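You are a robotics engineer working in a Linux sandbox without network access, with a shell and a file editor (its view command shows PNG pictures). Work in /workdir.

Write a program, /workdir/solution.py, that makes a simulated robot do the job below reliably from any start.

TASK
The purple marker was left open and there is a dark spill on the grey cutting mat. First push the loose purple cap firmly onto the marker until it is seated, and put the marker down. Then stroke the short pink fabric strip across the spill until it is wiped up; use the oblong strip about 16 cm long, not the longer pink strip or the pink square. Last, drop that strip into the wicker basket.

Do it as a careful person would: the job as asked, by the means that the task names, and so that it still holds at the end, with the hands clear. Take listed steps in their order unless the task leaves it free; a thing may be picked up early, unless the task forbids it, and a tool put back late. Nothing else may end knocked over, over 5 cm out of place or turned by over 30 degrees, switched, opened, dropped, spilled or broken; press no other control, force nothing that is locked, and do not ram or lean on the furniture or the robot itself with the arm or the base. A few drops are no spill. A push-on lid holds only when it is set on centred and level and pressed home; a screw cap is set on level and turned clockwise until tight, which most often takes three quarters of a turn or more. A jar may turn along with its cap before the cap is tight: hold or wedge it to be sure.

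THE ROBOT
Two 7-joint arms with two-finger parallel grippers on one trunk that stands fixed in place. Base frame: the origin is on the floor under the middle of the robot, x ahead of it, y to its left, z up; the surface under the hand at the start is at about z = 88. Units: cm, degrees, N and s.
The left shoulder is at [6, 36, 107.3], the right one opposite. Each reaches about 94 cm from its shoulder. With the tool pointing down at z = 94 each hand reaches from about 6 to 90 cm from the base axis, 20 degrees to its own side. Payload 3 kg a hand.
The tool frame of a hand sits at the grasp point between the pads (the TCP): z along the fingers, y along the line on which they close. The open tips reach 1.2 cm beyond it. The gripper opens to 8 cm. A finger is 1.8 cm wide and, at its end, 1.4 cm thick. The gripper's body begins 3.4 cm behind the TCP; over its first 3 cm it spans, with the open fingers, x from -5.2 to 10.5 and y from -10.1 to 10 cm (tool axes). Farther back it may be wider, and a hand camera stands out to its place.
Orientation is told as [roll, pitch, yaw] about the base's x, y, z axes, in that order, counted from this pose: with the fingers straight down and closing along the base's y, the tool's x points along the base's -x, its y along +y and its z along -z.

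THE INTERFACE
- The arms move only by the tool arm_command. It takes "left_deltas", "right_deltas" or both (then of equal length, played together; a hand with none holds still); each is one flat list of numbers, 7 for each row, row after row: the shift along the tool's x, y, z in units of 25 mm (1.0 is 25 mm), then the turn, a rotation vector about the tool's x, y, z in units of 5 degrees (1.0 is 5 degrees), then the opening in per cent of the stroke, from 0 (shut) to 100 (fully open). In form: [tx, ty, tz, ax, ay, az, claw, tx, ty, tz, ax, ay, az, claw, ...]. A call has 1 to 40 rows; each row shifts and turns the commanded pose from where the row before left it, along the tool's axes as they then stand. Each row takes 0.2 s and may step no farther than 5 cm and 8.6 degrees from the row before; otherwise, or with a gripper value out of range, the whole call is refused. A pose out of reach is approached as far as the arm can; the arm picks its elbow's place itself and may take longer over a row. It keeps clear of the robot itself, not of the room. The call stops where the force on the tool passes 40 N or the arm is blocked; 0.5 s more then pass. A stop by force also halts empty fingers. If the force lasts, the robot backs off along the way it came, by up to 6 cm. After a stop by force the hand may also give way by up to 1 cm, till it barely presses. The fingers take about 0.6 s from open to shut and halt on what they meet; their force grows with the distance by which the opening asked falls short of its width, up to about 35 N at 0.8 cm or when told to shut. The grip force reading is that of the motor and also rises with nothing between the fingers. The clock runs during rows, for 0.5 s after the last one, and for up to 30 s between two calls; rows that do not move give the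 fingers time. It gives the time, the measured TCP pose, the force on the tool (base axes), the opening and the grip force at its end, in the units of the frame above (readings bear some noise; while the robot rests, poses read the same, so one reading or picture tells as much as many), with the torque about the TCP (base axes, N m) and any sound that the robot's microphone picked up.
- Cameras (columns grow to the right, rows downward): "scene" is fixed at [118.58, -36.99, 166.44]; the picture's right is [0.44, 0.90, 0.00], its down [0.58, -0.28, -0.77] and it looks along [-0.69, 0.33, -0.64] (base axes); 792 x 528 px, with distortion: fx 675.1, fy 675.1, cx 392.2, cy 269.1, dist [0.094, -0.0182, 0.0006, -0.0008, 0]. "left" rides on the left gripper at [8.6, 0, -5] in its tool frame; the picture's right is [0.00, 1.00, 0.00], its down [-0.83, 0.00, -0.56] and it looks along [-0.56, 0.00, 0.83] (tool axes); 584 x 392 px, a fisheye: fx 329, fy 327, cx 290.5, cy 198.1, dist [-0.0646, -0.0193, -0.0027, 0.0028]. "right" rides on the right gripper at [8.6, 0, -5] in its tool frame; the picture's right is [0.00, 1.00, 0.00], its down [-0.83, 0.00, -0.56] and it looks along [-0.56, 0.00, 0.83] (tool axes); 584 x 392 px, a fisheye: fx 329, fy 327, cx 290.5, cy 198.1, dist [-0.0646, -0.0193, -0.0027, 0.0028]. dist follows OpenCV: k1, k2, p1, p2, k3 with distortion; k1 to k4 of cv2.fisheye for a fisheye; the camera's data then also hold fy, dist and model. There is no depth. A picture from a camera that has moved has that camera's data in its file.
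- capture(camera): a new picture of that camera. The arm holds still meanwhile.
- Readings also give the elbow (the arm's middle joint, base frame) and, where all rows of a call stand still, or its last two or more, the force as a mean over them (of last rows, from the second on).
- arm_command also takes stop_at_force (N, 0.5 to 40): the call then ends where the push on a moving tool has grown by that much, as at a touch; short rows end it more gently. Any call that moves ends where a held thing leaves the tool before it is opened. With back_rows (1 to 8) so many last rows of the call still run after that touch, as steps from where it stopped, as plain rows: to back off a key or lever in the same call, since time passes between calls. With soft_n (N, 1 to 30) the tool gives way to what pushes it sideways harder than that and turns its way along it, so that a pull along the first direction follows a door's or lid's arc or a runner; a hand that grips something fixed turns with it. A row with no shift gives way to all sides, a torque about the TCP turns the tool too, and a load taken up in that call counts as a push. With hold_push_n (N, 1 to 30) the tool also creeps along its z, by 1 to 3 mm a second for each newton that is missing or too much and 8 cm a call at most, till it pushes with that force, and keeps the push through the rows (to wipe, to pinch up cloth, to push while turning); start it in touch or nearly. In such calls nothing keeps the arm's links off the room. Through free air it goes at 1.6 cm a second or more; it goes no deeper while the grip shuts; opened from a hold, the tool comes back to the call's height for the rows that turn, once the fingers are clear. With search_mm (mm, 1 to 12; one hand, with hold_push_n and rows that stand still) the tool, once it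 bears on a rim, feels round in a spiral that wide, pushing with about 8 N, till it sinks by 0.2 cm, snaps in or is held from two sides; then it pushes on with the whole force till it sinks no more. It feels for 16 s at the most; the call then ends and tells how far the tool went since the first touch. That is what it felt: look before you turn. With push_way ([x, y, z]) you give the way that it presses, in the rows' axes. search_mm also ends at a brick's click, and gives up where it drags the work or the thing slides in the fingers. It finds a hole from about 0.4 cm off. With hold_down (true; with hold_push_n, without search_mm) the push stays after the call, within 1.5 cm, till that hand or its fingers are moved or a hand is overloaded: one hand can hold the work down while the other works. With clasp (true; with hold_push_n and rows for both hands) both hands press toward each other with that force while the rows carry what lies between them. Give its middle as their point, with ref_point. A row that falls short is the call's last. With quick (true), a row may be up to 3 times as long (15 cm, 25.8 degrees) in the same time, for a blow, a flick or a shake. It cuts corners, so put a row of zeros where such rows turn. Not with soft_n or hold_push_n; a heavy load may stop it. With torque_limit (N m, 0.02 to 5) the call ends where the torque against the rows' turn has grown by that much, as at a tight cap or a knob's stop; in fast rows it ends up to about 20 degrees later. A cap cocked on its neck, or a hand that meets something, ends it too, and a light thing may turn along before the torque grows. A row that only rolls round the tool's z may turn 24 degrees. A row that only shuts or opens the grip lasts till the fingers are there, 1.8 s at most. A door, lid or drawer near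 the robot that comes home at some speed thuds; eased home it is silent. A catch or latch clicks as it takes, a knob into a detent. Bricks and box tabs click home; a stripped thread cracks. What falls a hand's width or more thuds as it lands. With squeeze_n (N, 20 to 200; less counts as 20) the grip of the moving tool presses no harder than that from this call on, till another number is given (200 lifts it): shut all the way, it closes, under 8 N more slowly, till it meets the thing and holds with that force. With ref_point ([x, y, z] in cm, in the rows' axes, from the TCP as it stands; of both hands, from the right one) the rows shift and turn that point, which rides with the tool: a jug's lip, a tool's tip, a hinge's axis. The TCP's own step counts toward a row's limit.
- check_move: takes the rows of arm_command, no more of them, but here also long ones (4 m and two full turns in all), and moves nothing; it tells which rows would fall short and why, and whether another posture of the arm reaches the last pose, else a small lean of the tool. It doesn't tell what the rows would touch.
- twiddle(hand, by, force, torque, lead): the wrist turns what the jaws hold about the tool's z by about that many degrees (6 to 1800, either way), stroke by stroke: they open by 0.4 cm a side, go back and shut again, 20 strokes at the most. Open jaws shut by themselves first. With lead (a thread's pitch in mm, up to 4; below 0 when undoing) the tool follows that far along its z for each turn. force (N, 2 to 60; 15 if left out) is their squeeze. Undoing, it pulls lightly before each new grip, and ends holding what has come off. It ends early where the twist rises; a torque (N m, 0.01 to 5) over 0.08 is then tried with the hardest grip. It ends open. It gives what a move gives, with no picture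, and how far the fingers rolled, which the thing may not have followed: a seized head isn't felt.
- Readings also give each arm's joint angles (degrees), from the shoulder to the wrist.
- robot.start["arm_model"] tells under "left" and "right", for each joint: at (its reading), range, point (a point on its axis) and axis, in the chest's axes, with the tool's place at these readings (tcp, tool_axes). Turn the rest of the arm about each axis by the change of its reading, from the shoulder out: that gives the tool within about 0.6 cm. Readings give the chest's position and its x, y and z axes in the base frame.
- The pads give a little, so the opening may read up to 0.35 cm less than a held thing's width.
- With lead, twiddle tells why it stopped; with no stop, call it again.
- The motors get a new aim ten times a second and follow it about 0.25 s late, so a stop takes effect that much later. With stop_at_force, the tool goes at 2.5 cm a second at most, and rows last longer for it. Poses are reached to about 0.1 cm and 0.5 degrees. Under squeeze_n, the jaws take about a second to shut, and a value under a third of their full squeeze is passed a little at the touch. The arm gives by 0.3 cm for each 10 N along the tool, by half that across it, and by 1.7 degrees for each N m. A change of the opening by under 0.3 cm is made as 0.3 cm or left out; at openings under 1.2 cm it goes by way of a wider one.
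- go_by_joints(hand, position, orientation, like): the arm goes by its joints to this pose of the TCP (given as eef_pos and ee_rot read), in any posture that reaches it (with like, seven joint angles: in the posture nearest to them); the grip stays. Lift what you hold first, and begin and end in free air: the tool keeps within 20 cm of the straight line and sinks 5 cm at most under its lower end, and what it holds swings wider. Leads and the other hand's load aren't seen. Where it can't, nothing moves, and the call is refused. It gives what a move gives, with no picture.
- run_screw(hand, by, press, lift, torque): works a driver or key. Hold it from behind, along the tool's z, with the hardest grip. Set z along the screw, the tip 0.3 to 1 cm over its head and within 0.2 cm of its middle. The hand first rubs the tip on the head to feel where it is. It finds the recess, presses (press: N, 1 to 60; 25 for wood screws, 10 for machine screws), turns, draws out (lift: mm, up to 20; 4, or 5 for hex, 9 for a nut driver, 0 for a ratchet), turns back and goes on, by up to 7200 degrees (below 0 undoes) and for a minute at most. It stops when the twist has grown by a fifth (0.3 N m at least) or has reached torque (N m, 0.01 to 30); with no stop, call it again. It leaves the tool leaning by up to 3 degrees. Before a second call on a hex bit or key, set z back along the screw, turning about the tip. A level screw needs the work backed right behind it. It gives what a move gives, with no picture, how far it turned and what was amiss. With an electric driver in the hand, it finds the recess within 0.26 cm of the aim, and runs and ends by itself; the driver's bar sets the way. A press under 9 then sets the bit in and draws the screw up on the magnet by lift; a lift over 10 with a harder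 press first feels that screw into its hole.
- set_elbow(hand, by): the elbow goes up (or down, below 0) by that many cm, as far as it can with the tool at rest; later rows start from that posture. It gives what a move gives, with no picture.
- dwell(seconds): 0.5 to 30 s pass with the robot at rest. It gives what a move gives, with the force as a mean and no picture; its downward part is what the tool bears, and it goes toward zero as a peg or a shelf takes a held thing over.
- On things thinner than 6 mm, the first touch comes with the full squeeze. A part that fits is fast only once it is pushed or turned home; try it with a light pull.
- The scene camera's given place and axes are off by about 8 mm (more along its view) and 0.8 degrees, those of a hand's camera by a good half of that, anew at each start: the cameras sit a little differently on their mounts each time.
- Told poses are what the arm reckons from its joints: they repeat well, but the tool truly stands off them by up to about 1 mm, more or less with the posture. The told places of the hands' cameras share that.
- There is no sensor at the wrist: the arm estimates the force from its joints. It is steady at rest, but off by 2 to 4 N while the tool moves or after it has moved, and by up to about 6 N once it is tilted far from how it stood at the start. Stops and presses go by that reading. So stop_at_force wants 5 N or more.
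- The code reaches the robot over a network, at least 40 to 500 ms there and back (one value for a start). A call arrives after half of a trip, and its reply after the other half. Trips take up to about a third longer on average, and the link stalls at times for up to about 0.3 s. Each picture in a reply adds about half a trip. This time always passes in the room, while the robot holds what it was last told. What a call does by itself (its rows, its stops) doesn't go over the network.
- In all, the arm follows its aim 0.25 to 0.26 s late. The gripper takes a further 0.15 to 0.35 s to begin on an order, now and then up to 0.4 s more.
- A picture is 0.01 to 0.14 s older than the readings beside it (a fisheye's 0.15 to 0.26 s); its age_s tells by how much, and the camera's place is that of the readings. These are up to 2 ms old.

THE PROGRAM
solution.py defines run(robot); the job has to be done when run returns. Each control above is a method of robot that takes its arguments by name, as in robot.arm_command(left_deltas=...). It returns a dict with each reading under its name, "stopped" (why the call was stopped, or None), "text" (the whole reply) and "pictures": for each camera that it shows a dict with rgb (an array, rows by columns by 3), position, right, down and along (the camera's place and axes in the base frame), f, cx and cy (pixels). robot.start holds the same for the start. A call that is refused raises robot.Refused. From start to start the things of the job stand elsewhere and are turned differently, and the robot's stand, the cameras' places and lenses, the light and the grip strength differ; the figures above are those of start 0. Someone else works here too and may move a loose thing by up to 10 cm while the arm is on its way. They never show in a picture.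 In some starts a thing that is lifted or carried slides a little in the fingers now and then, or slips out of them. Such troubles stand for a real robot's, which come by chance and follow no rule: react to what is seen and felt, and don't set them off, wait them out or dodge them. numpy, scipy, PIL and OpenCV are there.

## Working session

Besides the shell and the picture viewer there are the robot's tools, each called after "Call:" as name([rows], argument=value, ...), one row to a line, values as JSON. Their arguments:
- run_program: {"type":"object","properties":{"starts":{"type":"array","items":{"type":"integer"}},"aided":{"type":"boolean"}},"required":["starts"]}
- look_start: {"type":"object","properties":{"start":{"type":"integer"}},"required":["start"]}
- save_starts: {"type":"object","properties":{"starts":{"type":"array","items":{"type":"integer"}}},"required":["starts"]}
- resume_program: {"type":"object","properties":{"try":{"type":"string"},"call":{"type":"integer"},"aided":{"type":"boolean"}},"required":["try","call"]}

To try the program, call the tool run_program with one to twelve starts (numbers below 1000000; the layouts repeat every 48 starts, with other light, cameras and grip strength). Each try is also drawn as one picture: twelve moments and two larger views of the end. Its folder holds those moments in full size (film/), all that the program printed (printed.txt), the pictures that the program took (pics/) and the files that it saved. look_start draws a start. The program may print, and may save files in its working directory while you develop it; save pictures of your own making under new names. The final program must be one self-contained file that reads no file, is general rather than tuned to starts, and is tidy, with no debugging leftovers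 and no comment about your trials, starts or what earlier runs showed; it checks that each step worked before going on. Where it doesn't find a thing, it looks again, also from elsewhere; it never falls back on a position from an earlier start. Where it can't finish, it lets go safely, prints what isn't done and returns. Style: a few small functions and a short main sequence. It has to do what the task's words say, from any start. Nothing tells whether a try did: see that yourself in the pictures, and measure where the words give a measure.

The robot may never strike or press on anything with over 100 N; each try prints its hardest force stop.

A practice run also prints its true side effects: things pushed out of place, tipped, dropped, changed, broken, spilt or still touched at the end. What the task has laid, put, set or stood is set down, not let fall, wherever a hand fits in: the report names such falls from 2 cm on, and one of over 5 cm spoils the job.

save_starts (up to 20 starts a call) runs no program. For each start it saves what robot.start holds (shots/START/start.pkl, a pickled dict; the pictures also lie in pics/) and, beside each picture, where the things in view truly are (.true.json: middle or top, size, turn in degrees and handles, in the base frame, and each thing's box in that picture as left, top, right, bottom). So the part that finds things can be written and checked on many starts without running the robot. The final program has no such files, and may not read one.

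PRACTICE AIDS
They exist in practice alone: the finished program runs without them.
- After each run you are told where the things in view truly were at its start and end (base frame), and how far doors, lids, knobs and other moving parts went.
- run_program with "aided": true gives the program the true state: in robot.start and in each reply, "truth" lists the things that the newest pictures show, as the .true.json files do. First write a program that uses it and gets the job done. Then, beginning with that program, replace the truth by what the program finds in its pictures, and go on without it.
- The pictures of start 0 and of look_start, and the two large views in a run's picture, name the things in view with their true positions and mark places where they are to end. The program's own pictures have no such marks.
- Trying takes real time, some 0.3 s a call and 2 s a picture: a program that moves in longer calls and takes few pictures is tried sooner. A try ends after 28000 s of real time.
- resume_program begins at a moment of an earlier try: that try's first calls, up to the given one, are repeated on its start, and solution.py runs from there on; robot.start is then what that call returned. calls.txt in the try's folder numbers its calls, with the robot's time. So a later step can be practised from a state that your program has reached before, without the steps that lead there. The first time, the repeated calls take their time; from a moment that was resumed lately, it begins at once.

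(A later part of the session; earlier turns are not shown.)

```bash
cd /workdir && cat p2_act.py && cat dbg.py && cat build.sh lg.sh
```

```text
# ---------------------------------------------------------------- the arms

class Arm:
    """One arm with its gripper and its camera. Both arms share the newest readings."""

    def __init__(self, robot, side, readings):
        self.robot, self.side, self.readings = robot, side, readings
        self.sign = 1 if side == "left" else -1
        self.shoulder = np.array([6.0, 36.0 * self.sign, 107.3])
        self.opening = min(self.gap, 8.0)
        self.snapped, self.origin = False, None
        self.shift = camera_shift(Picture(robot.start["pictures"][side]), self.place, self.axes, self.gap)

    @property
    def place(self):
        return np.array(self.readings[self.side + "_eef_pos"], float)

    @property
    def axes(self):
        return Rotation.from_euler("xyz", self.readings[self.side + "_ee_rot"], degrees=True).as_matrix() @ DOWN

    @property
    def gap(self):
        return self.readings[self.side + "_finger_gap"]

    @property
    def holds(self):
        return self.opening == 0 and 0.07 < self.gap < 2

    def look(self):
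        return Picture(self.robot.capture(camera=self.side)["pictures"][self.side], self.axes @ self.shift)

    def look_from_afar(self):
        return Picture(self.robot.capture(camera="scene")["pictures"]["scene"])

    def look_down_on(self, spot):
        self.travel(at_height((np.clip(spot[0], 28, 54), spot[1]), LOOKOUT), tool(0, -20))
        return self.look()

    def play(self, rows, **options):
        """Run rows at the present opening; tells whether they were stopped."""
        for first in range(0, len(rows), 40):
            flat = [float(v) for row in rows[first:first + 40] for v in (*row, self.opening / 0.08)]
            held = self.holds
            self.readings.update(self.robot.arm_command(**{self.side + "_deltas": flat}, **options))
            self.snapped |= "snap" in self.readings["text"]
            if held and not self.holds or "left the tool" in self.readings["text"]:
                raise Failed("a held thing slipped out of the fingers")
            if self.readings["stopped"]:
                return True
        return False

    def move(self, *poses, step=4.0, **options):
        """Go in straight lines through poses, each (place, axes); with stop_at_force, a touch may end it."""
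        place, axes, rows = self.place, self.axes, []
        for next_place, next_axes in poses:
            shift, swing = next_place - place, Rotation.from_matrix(axes.T @ next_axes).as_rotvec(degrees=True)
            count = int(np.ceil(max(np.linalg.norm(shift) / step, np.linalg.norm(swing) / 7.5) - 1e-6))
            for _ in range(count):
                rows.append([*shift @ axes / count / 2.5, *swing / count / 5])
                axes = axes @ Rotation.from_rotvec(swing / count, degrees=True).as_matrix()
            place = next_place
        stopped = self.play(rows, **options)
        if "stop_at_force" not in options and (stopped or np.linalg.norm(self.place - place) > 1.5):
            raise Failed(f"the {self.side} hand did not get where it should")

    def rest_yaw(self, place):
        """The tool's yaw at a place with the wrist in the middle of its range."""
        return heading(place - self.shoulder) - 45 * self.sign

    def overreach(self, place, axes):
        """How much too far out a pose is for the arm."""
        wrist = place - 21.4 * axes[:, 2] - self.shoulder
        return max(0.0, np.hypot(*wrist[:2]) - 8.8 - np.sqrt(70.5 ** 2 - wrist[2] ** 2))

    def reachable(self, place, axes):
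        """The pose, drawn in toward the shoulder as far as the arm needs."""
        return place - self.overreach(place, axes) * unit(at_height(place - self.shoulder, 0)), axes

    def travel(self, place, axes, clear=HIGH):
        """Go to a pose over the things on the table, turning the way the wrist allows."""
        ends = [(self.place, self.axes), (place, axes)]
        poses = [(at_height(p, max(p[2], clear)), a) for p, a in ends] if apart(place, self.place) > 5 else ends[:]
        yaws = [wrapped(heading(-a[:, 0]) - self.rest_yaw(p)) for p, a in ends]
        if abs(yaws[0] - yaws[1]) > 150:
            middle = at_height((self.place + place) / 2, max(poses[0][0][2], clear))
            poses.insert(1, (middle, tool(self.rest_yaw(middle) + np.mean(yaws))))
        self.move(*[self.reachable(*pose) for pose in poses + ends[1:]])

    def rise(self, height):
        self.move(self.reachable(at_height(self.place, height), self.axes), step=3)

    def grip(self, opening, **options):
        self.opening = opening
        self.play([STILL] * (6 if options else 1), **options)

    def park(self):
        self.travel(np.array([45.0, 50.0 * self.sign, LOOKOUT]), tool())


# ---------------------------------------------------------------- taking and putting down

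def search(arm, see, guess):
    """Look for a thing from above: where it is expected, then round about."""
    for offset in ((0, 0), (-12, 0), (0, 20), (0, -20), (15, 0), (0, 40), (0, -40)):
        spot = guess[:2] + offset
        spot[1] = arm.sign * np.clip(arm.sign * spot[1], -20, 70)
        thing = see(arm.look_down_on(spot)) or see(arm.look_from_afar())
        if thing:
            return thing
    raise Failed("it is nowhere to be seen")


def find_basket(job):
    for _ in range(3):
        guess = job.basket.centre
        job.basket = search(job.right, see_basket, guess)
        if apart(job.basket.centre, guess) < 6:
            return


def stand_by(job):
    """Take the left hand out of the right one's way, to wait low over the bare table."""
    job.left.travel(np.array([job.home.centre[0], 54.0, LOW]), tool(), clear=LOW)


def crowding(basket, place, axes):
    """How far the body of a hand in this pose reaches into the margin round the basket."""
    return max(0.0, 1.5 - basket_distance(place + BODY @ axes.T - basket.centre, basket.way).min())


def grasp_across(arm, basket, place, yaw, lean=0.0):
    """The pose for a grasp. Where wrist or basket forbid the yaw, the hand comes askew, opened wider."""
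    def cost(twist):
        out_of_range = abs(wrapped(yaw + twist - arm.rest_yaw(place))) > 145
        swing = abs(wrapped(yaw + twist - heading(-arm.axes[:, 0])))
        return out_of_range, 40 * crowding(basket, place, tool(yaw + twist, lean)) + abs(twist) + 0.3 * swing

    twist = min(range(-60, 61, 5), key=cost)
    arm.opening = 3.0 + abs(twist) / 15
    return place, tool(yaw + twist, lean)


def draw_clear(job, thing):
    """Reach behind a thing with the left hand's tip, leaning away from the basket, and draw it into the open."""
    arm, offset = job.left, at_height(thing.centre - job.basket.centre, 0)
    if basket_distance(offset, job.basket.way) < -2:
        raise Failed("it lies in the basket")
    away = unit(offset - (offset @ thing.way) * thing.way)
    behind = at_height(thing.centre - 1.6 * away, TABLE + BARREL_RADIUS)
    tip, lean = (job.held_cap.centre + CAP_HALF * job.held_cap.way, 27) if arm.holds else (FINGERTIP * Z, 20)
    choices = [tool(heading(-away) + twist, lean) for twist in sorted(range(-45, 46, 5), key=abs)]
    axes = min(choices, key=lambda axes: crowding(job.basket, behind - axes @ tip, axes))
    place = behind - axes @ tip
    job.right.park()
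    arm.grip(0)
    arm.travel(place + 7 * away + 2 * Z, axes)
    arm.move((place + 2 * Z, axes), (place, axes), step=0.5, stop_at_force=8)
    arm.move((arm.place + 10 * away, axes), step=0.5)
    arm.rise(HIGH)


def approach(job, arm, see, thing, grasp_of):
    """Close in on a thing until a picture from just above it shows it where it was aimed at."""
    height = HIGH
    for _ in range(8):
        aim, axes = grasp_of(thing)
        arm.travel(at_height(aim, height), axes)
        thing = see(arm.look()) or search(arm, see, thing.centre)
        place, axes = grasp_of(thing)
        if apart(place, aim) < 6 and crowding(job.basket, place, axes) > 1:
            draw_clear(job, thing)
            raise Failed("it lay too close to the basket")
        if apart(place, aim) < 0.9 and height == LOW:
            return thing
        height = LOW if apart(place, aim) < 6 else HIGH
    raise Failed("it does not show twice in the same place")


def pick(arm, place, axes):
    """Feel down round the cap or the marker, shut the fingers on it and lift it."""
    arm.travel(at_height(place, LOW), axes)
    arm.move((place, axes), step=2, stop_at_force=8)
    if arm.place[2] > place[2] + 0.7:
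        arm.rise(HIGH)
        raise Failed("something is in the hand's way")
    arm.grip(0)
    if not 0.7 < arm.gap < 1.7:
        arm.grip(3.0)
    arm.origin = place, axes
    arm.rise(LOW)
    if not arm.holds:
        raise Failed("the fingers did not close on it")


def set_down(arm, place, axes):
    """Lower what the hand holds until it touches, let go and rise."""
    arm.travel(place + 3 * Z, axes)
    arm.move((place, axes), stop_at_force=6)
    arm.grip(3.0)
    arm.rise(LOW + 2)


def give_back(job):
    """Put what the hands hold back where it was taken from, and take the hands out of the way."""
    stand_by(job)
    for arm in (job.right, job.left):
        if arm.holds:
            set_down(arm, *arm.origin)
        arm.park()


# ---------------------------------------------------------------- the marker

def take_cap(job):
    """Take a standing cap by its top, a lying one across, with its mouth toward the hand's camera."""
    arm = job.left

    def grasp_of(cap):
        if cap.way[2]:
            return grasp_across(arm, job.basket, at_height(cap.centre, TABLE + 2 * CAP_HALF - 0.7), 0)
        place = at_height(cap.centre - 0.7 * cap.way, TABLE + 1.45)
        return grasp_across(arm, job.basket, place, heading(-cap.way), -15)

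    job.cap = approach(job, arm, see_cap, job.cap, grasp_of)
    place, axes = grasp_of(job.cap)
    pick(arm, place, axes)
    way = Z if job.cap.way[2] else level(heading(axes[:, 0])) @ axes
    job.held_cap = Rod((job.cap.centre - place) @ axes * [1, 0, 1], way)


def take_marker(job):
    """Take the marker at its middle, with the nib pointing away from the hand's camera."""
    arm = job.right

    def grasp_of(marker):
        return grasp_across(arm, job.basket, at_height(marker.centre, MARKER_GRIP), heading(marker.way))

    stand_by(job)
    find_basket(job)
    job.marker = approach(job, arm, see_marker, job.marker, grasp_of)
    pick(arm, *grasp_of(job.marker))


def facing(marker, across, cap, standoff):
    """The left hand's pose that holds the cap's mouth in line with the marker, so far ahead of its nib."""
    axes = np.column_stack([across, np.cross(across, marker.way), -marker.way])
    pitch = np.degrees(np.arctan2(cap.way[0], cap.way[2]))
    axes = turn(marker.way, -pitch / 4) @ axes @ turn(Y, -pitch)
    return marker.centre + marker.way * (NIB + standoff + CAP_HALF) - axes @ cap.centre, axes


def line_up(job):
    """Hold cap and marker out toward each other and see how they sit in the fingers."""
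    left, right = job.left, job.right
    if apart(right.place, MEETING) > 4:
        stand_by(job)
    right.travel(MEETING, tool(70, 25))
    expected, upright = Rod(right.place + GRIP_DEPTH * right.axes[:, 2], -right.axes[:, 0]), Rod(1.1 * Z, Z)
    left.move(facing(expected, right.axes[:, 1], upright, 12))
    left.move(facing(expected, right.axes[:, 1], upright, 4), step=2)
    picture = left.look()
    cap = see_held_cap(picture, left.place, left.axes, job.held_cap)
    marker = see_held_marker(picture, right.place, right.axes)
    if not (cap and marker) or apart(marker.centre, expected.centre) > 1.8 or marker.way @ expected.way < 0.95:
        give_back(job)
        raise Failed("cap and marker do not both sit well in the fingers")
    return cap, marker


def push_cap_on(job):
    """Slip the cap over the nib in the air, feel for the seat and push until it snaps."""
    cap, marker = line_up(job)
    left, across = job.left, job.right.axes[:, 1]
    left.snapped = False
    left.move(facing(marker, across, cap, 4), facing(marker, across, cap, 0.7), step=1.5)
    left.move(facing(marker, across, cap, SEAT - NIB - 0.5), step=0.4, stop_at_force=5)
    for _ in range(3):
        if not left.snapped:
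            left.play([STILL] * 3, hold_push_n=27, search_mm=3, push_way=cap.way.tolist())
    if left.snapped:
        job.capped = True
        left.grip(3.0)
        left.move((left.place - 5 * left.axes[:, 2], left.axes), step=2)
    left.move((left.place + 9 * marker.way, left.axes), step=2)
    if not job.capped:
        raise Failed("the cap did not snap on")


def put_marker_down(job):
    """Lay the marker where it was found, a little back to leave room for the cap, and look at the cap's seat."""
    yaw = heading(job.home.way)
    spots = [at_height(job.home.centre + turn(Z, yaw) @ [-2, aside, 0], MARKER_GRIP) for aside in range(15)]
    spot = min(spots, key=lambda spot: crowding(job.basket, spot, tool(yaw)))
    stand_by(job)
    set_down(job.right, spot, tool(yaw))
    job.marker = Rod(spot, job.home.way)
    length = see_marker_length(job.right.look()) or search(job.right, see_marker_length, spot)
    job.capped = abs(length - CAPPED_LENGTH) < 0.55
    if not job.capped:
        raise Failed("the cap is not seated")


def close_marker(job):
    if not (job.capped or job.left.holds):
        if job.right.place[2] < LOOKOUT - 1 or job.right.place[1] > -10:
            job.right.park()
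        take_cap(job)
    if not job.right.holds:
        take_marker(job)
    if not job.capped:
        push_cap_on(job)
    put_marker_down(job)


# ---------------------------------------------------------------- the strip

def take_strip(job, arm):
    """Press the open fingers on the strip and pinch up a fold across its middle."""
    def grasp_of(strip):
        place, out = at_height(strip.centre, MAT + FINGERTIP), heading(strip.centre - arm.shoulder)
        yaw = out + wrapped(heading(strip.way) + 90 - out, 180)
        lean = min(range(0, 19, 3), key=lambda lean: arm.overreach(place, tool(yaw, lean)))
        return arm.reachable(place, tool(yaw, lean))

    def see(picture):
        return see_used_strip(picture, job.strip.centre) if job.used else see_strip(picture)

    (job.right if arm is job.left else job.left).park()
    arm.opening = 4.0
    job.strip = approach(job, arm, see, job.strip, grasp_of)
    place, axes = arm.origin = grasp_of(job.strip)
    arm.move((place + 1.5 * Z, axes), step=2)
    arm.move((place - 0.6 * Z, axes), step=0.25, stop_at_force=5)
    if not see_used_strip(arm.look(), job.strip.centre, within=2.5):
        arm.rise(LOW)
        raise Failed("the strip is no longer under the fingers")
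    job.used = True
    arm.grip(4.0, hold_push_n=5)
    arm.grip(0, hold_push_n=5)
    if not arm.holds:
        arm.grip(4.0)
        arm.rise(LOW)
        raise Failed("the pinch caught no cloth")


def stroke(job, arm):
    """Stroke the held strip to and fro over the spill, then draw it aside to where the right hand reaches it."""
    middle = at_height(job.remains.centre, MAT + FINGERTIP + 0.1)
    arm.rise(middle[2] + 1)
    arm.move((middle + [6, 3, 1], tool()), step=1.5)
    arm.move((middle + [6, 3, 0], tool()), step=0.3, stop_at_force=5)
    middle[2] = arm.place[2]
    ends = product((3, 4.5, 2, -2, -4.5, -3), (-4.5, 5.5))
    arm.move(*[(middle + [x, y, 0], tool()) for y, x in ends], step=1.4, hold_push_n=5)
    spots = [at_height(job.spill.centre, middle[2] + 0.6) + [8.5, -y, 0] for y in range(14)]
    arm.move((min(spots, key=lambda spot: job.right.overreach(spot, tool())), tool()), step=1.5)


def wipe_spill(job):
    """Wipe, leave the strip beside the spill's place and look at that place from two sides."""
    arm = min(job.left, job.right, key=lambda arm: apart(job.strip.centre, arm.shoulder))
    take_strip(job, arm)
    try:
        stroke(job, arm)
    finally:
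        job.strip = job.strip._replace(centre=at_height(arm.place, MAT))
        arm.grip(4.0)
        arm.rise(LOW + 2)
    for offset in ((0, 0), (-3, -5)):
        arm.travel(at_height(job.spill.centre[:2] + offset, LOW + 2), tool(), clear=LOW)
        remains = see_remains(arm.look(), job.spill)
        if remains:
            job.remains = remains
            raise Failed("some of the spill is left")


def drop_strip(job):
    """Hang the strip into the basket, let go and see that it lies there."""
    arm = job.right
    if not arm.holds:
        take_strip(job, arm)
    try:
        arm.rise(CARRY)
        find_basket(job)
        arm.move(*[(at_height(job.basket.centre, height), tool()) for height in (CARRY, RIM + 1)], step=3)
    finally:
        job.strip = job.strip._replace(centre=at_height(arm.place, MAT))
    arm.grip(6.0)
    arm.rise(CARRY)
    search(arm, lambda picture: see_strip_in(picture, job.basket), job.basket.centre)


# ---------------------------------------------------------------- the job

def survey(job):
    """Find everything in the first pictures, and search for what they do not show."""
    start = job.left.robot.start["pictures"]
    views = [Picture(start[arm.side], arm.axes @ arm.shift) for arm in (job.left, job.right)]
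    views.append(Picture(start["scene"]))

    def find(see, arm, views):
        return next(filter(None, map(see, views)), None) or search(arm, see, arm.place)

    job.marker = job.home = find(see_marker, job.left, views)
    job.spill = job.remains = find(see_spill, job.left, views)
    job.strip = find(see_strip, job.left, views)
    job.cap = Rod(find(see_cap, job.left, views[::-1]).centre, -Z)
    job.basket = find(see_basket, job.right, views[1:])


def run(robot):
    readings = dict(robot.start)
    job = SimpleNamespace(left=Arm(robot, "left", readings), right=Arm(robot, "right", readings),
                          capped=False, used=False)
    steps = [(survey, "find the things"), (close_marker, "cap the marker and put it down"),
             (wipe_spill, "wipe up the spill"), (drop_strip, "drop the strip into the basket")]
    for number, (step, name) in enumerate(steps):
        for _ in range(10):
            try:
                step(job)
                break
            except (Failed, robot.Refused) as trouble:
                print(f"Trying to {name}: {trouble}.")
        else:
            print("Not done:", "; ".join(name for _, name in steps[number:]))
            if job.left.holds or job.right.holds:
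                with suppress(Failed, robot.Refused):
                    give_back(job)
            return
    print("Done.")


# ======== development logging (not part of the final program)
import traceback as _tb, sys as _sys, time as _time
_run = run
_NAMES = {'purple marker cap': 'cap', 'purple fabric marker': 'mk', 'short pink fabric strip': 'strip', 'wicker basket': 'bask'}

def _f(v, n=2):
    if isinstance(v, str): return v
    if isinstance(v, tuple) and hasattr(v, '_fields'): return '(' + ' '.join(_f(x, n) for x in v) + ')'
    if isinstance(v, tuple): return ' '.join(_f(x, n) for x in v[:2])
    if v is None: return 'None'
    return str(np.round(np.asarray(v, float), n).tolist()).replace(' ', '')

class _Spy:
    def __init__(s, robot):
        s._r, s.start, s.Refused, s.n, s.last = robot, robot.start, robot.Refused, 0, robot.start
        s.log = open('log.txt', 'w'); s.truth(robot.start)
        if 'scene' not in (robot.start.get('pictures') or {}) or 'left_eef_pos' not in robot.start:
            s.start = dict(robot.arm_command(left_deltas=[0, 0, -1.5, 0, 0, 0, 100.] * 4, right_deltas=[0, 0, 0, 0, 0, 0, 100.] * 4)); s.last = s.start
            s.start['pictures'] = {c: robot.capture(camera=c)['pictures'][c] for c in ('left', 'right', 'scene')}
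    def w(s, *a):
        s.log.write(' '.join(map(str, a)) + '\n'); s.log.flush()
    def truth(s, r):
        out = []
        for t in r.get('truth', []):
            if t['name'] in _NAMES: out.append('%s %s y%s t%s' % (_NAMES[t['name']], _f(t['centre']), t.get('yaw'), t.get('tilt')))
        if out: s.w('      TRUE', ' | '.join(out))
    def __getattr__(s, name):
        def call(**kw):
            who = '>'.join(f.name for f in _tb.extract_stack()[:-1] if f.name not in ('run', 'call', 'play', 'move', '<module>', 'look', 'wrapper'))
            who = who[who.find('>', max(0, who.find('_go'))) + 1:] if '_go' in who else who
            r = getattr(s._r, name)(**kw); s.n += 1
            if name == 'capture':
                s.w(s.n, 'capture', kw['camera'], who); s.truth(r)
            elif name == 'arm_command':
                s.last = r
                h = 'left' if 'left_deltas' in kw else 'right'
                extra = [l for l in r['text'].split('\n') if l and not l.startswith(('left_', 'right_', 'chest', 'clock', 'left joints', 'right joints', 'truth'))]
                s.w(s.n, 't%.1f' % r['clock'], h[0].upper(), who, 'rows', len(kw[h + '_deltas']) // 7, {k: v for k, v in kw.items() if 'deltas' not in k and k != 'push_way'} or '',
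                    _f(r[h + '_eef_pos']), _f(r[h + '_ee_rot'], 1), 'F', _f(r[h + '_wrist_force'], 1), 'gap', r['left_finger_gap'], r['right_finger_gap'], 'gf', r[h + '_gripper_force'],
                    'q', _f(r[h + '_joint angles'], 0).replace('.0', ''), '; '.join(e[:150] for e in extra))
                s.w('      #', r['left_eef_pos'], r['left_ee_rot'], r['right_eef_pos'], r['right_ee_rot'])
            else:
                s.w(s.n, name, r.get('text'))
            return r
        return call

def _go(spy):
    _run(spy)

def run(robot):
    spy = _Spy(robot)
    def wrap(name):
        fn = globals()[name]
        def wrapper(*a, **k):
            t = _time.process_time(); r = fn(*a, **k); spy.w('      ->', name, _f(r), '%.1fs' % (_time.process_time() - t)); return r
        globals()[name] = wrapper
        return name, fn
    saved = [wrap(n) for n in list(globals()) if n.startswith('see_') or n == 'camera_shift']
    import builtins
    globals()['print'] = lambda *a: (spy.w('!!', *a), builtins.print('[%d t%.0f]' % (spy.n, spy.last['clock']), *a))
    try:
        _go(spy)
    except Exception:
        spy.w(_tb.format_exc()); builtins.print(_tb.format_exc()[-700:])
    finally:
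        globals().update(saved)
#!/bin/sh
cd /workdir
if [ "$1" = final ]; then cat p1_see.py p2_act.py > solution.py; else cat p1_see.py p2_act.py dbg.py > solution.py; fi
cat p1_see.py p2_act.py > prog.py
python3 -c "import solution" && echo built
#!/bin/sh
# lg.sh RUN FROM TO : log excerpt
grep -v '^      #' /workdir/runs/$1/log.txt | awk -v a=$2 -v b=$3 '/^[0-9]+ /{n=$1} n+0>=a+0 && n+0<=b+0' | sed -e 's/stopped in row [0-9]* ([a-z]* hand): the force on the tool changed.*/TOUCH/' -e 's/ yNone tNone//' -e 's/close_marker>//' -e 's/ | strip.* | bask[^|]*/ /' -e 's/ q \[[^]]*\]//' | cut -c1-${4:-300}
```

```bash
cd /workdir && ./build.sh && ls runs && grep -n "stopped\|!!" runs/012_start11/log.txt | cut -c1-420
```

```text
built
003_start0
004_start0
005_start0
006_start0
007_start0
008_start0
009_start0
009_start13
010_start1
010_start2
010_start20
010_start29
010_start3
010_start4
010_start5
010_start6
011_start5
012_start10
012_start11
012_start20
012_start7
012_start8
012_start9
013_start10
014_start20
015_start20
72:28 t42.1 L close_marker>push_cap_on rows 10 {'stop_at_force': 5} [54.56,16.84,105.17] [-65.5,1.2,-21.7] F [-2.6,0.8,-0.8] gap 1.19 0.88 gf 44.9 q [8,10,-6,118,59,90,-42] stopped in row 9 (left hand): the force on the tool changed by as much as was asked; the commanded pose now lies on the row's line, as far along as th
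74:29 t45.7 L close_marker>push_cap_on rows 3 {'hold_push_n': 27, 'search_mm': 3} [54.16,15.25,104.1] [-65.2,0.8,-20.5] F [-1.8,1.6,-0.5] gap 1.19 0.88 gf 44.6 q [9,10,-5,121,61,86,-43] the left tool went since the first touch: [-0.35, -1.42, -0.95]; heard: snap; stopped in row 3 (left hand): it sank and bears again, or is held from two sides; the commanded pose is now the measured one
84:34 t55.2 R close_marker>put_marker_back>lay_marker>set_down>travel rows 14  [41.84,15.02,103.09] [1.5,-3.2,13.3] F [1.4,0.6,0.4] gap 2.99 0.0 gf 34.8 q [36,14,21,108,-7,56,46] heard: thud; stopped in row 10 (right hand): the held thing left the tool; the commanded pose is now the measured one
86:!! Trying to cap the marker and put it down: the right hand lost what it held.
126:!! spare 0.14638803130258093
142:59 t94.2 L wipe_spill>take_strip rows 9 {'stop_at_force': 5} [78.01,19.38,89.58] [0.0,0.0,-1.4] F [-1.5,0.5,4.8] gap 3.99 3.02 gf 0.1 q [12,45,1,77,-1,58,12] stops so far: 1, the hardest at 62 N; stopped in row 8 (left hand): the force on the tool passed its limit at 62 N (the readings are from after the stop); the commanded pose is now the mea
193:82 t152.8 R drop_strip>take_strip rows 9 {'stop_at_force': 5} [64.42,16.16,89.63] [0.3,-0.1,35.6] F [0.9,-0.3,1.9] gap 4.0 4.01 gf 0.0 q [35,57,12,56,-11,67,10] stops so far: 1, the hardest at 62 N; stopped in row 8 (right hand): the force on the tool changed by as much as was asked; the commanded pose now lies on the row's line, as far along as t
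219:!! Done.
```

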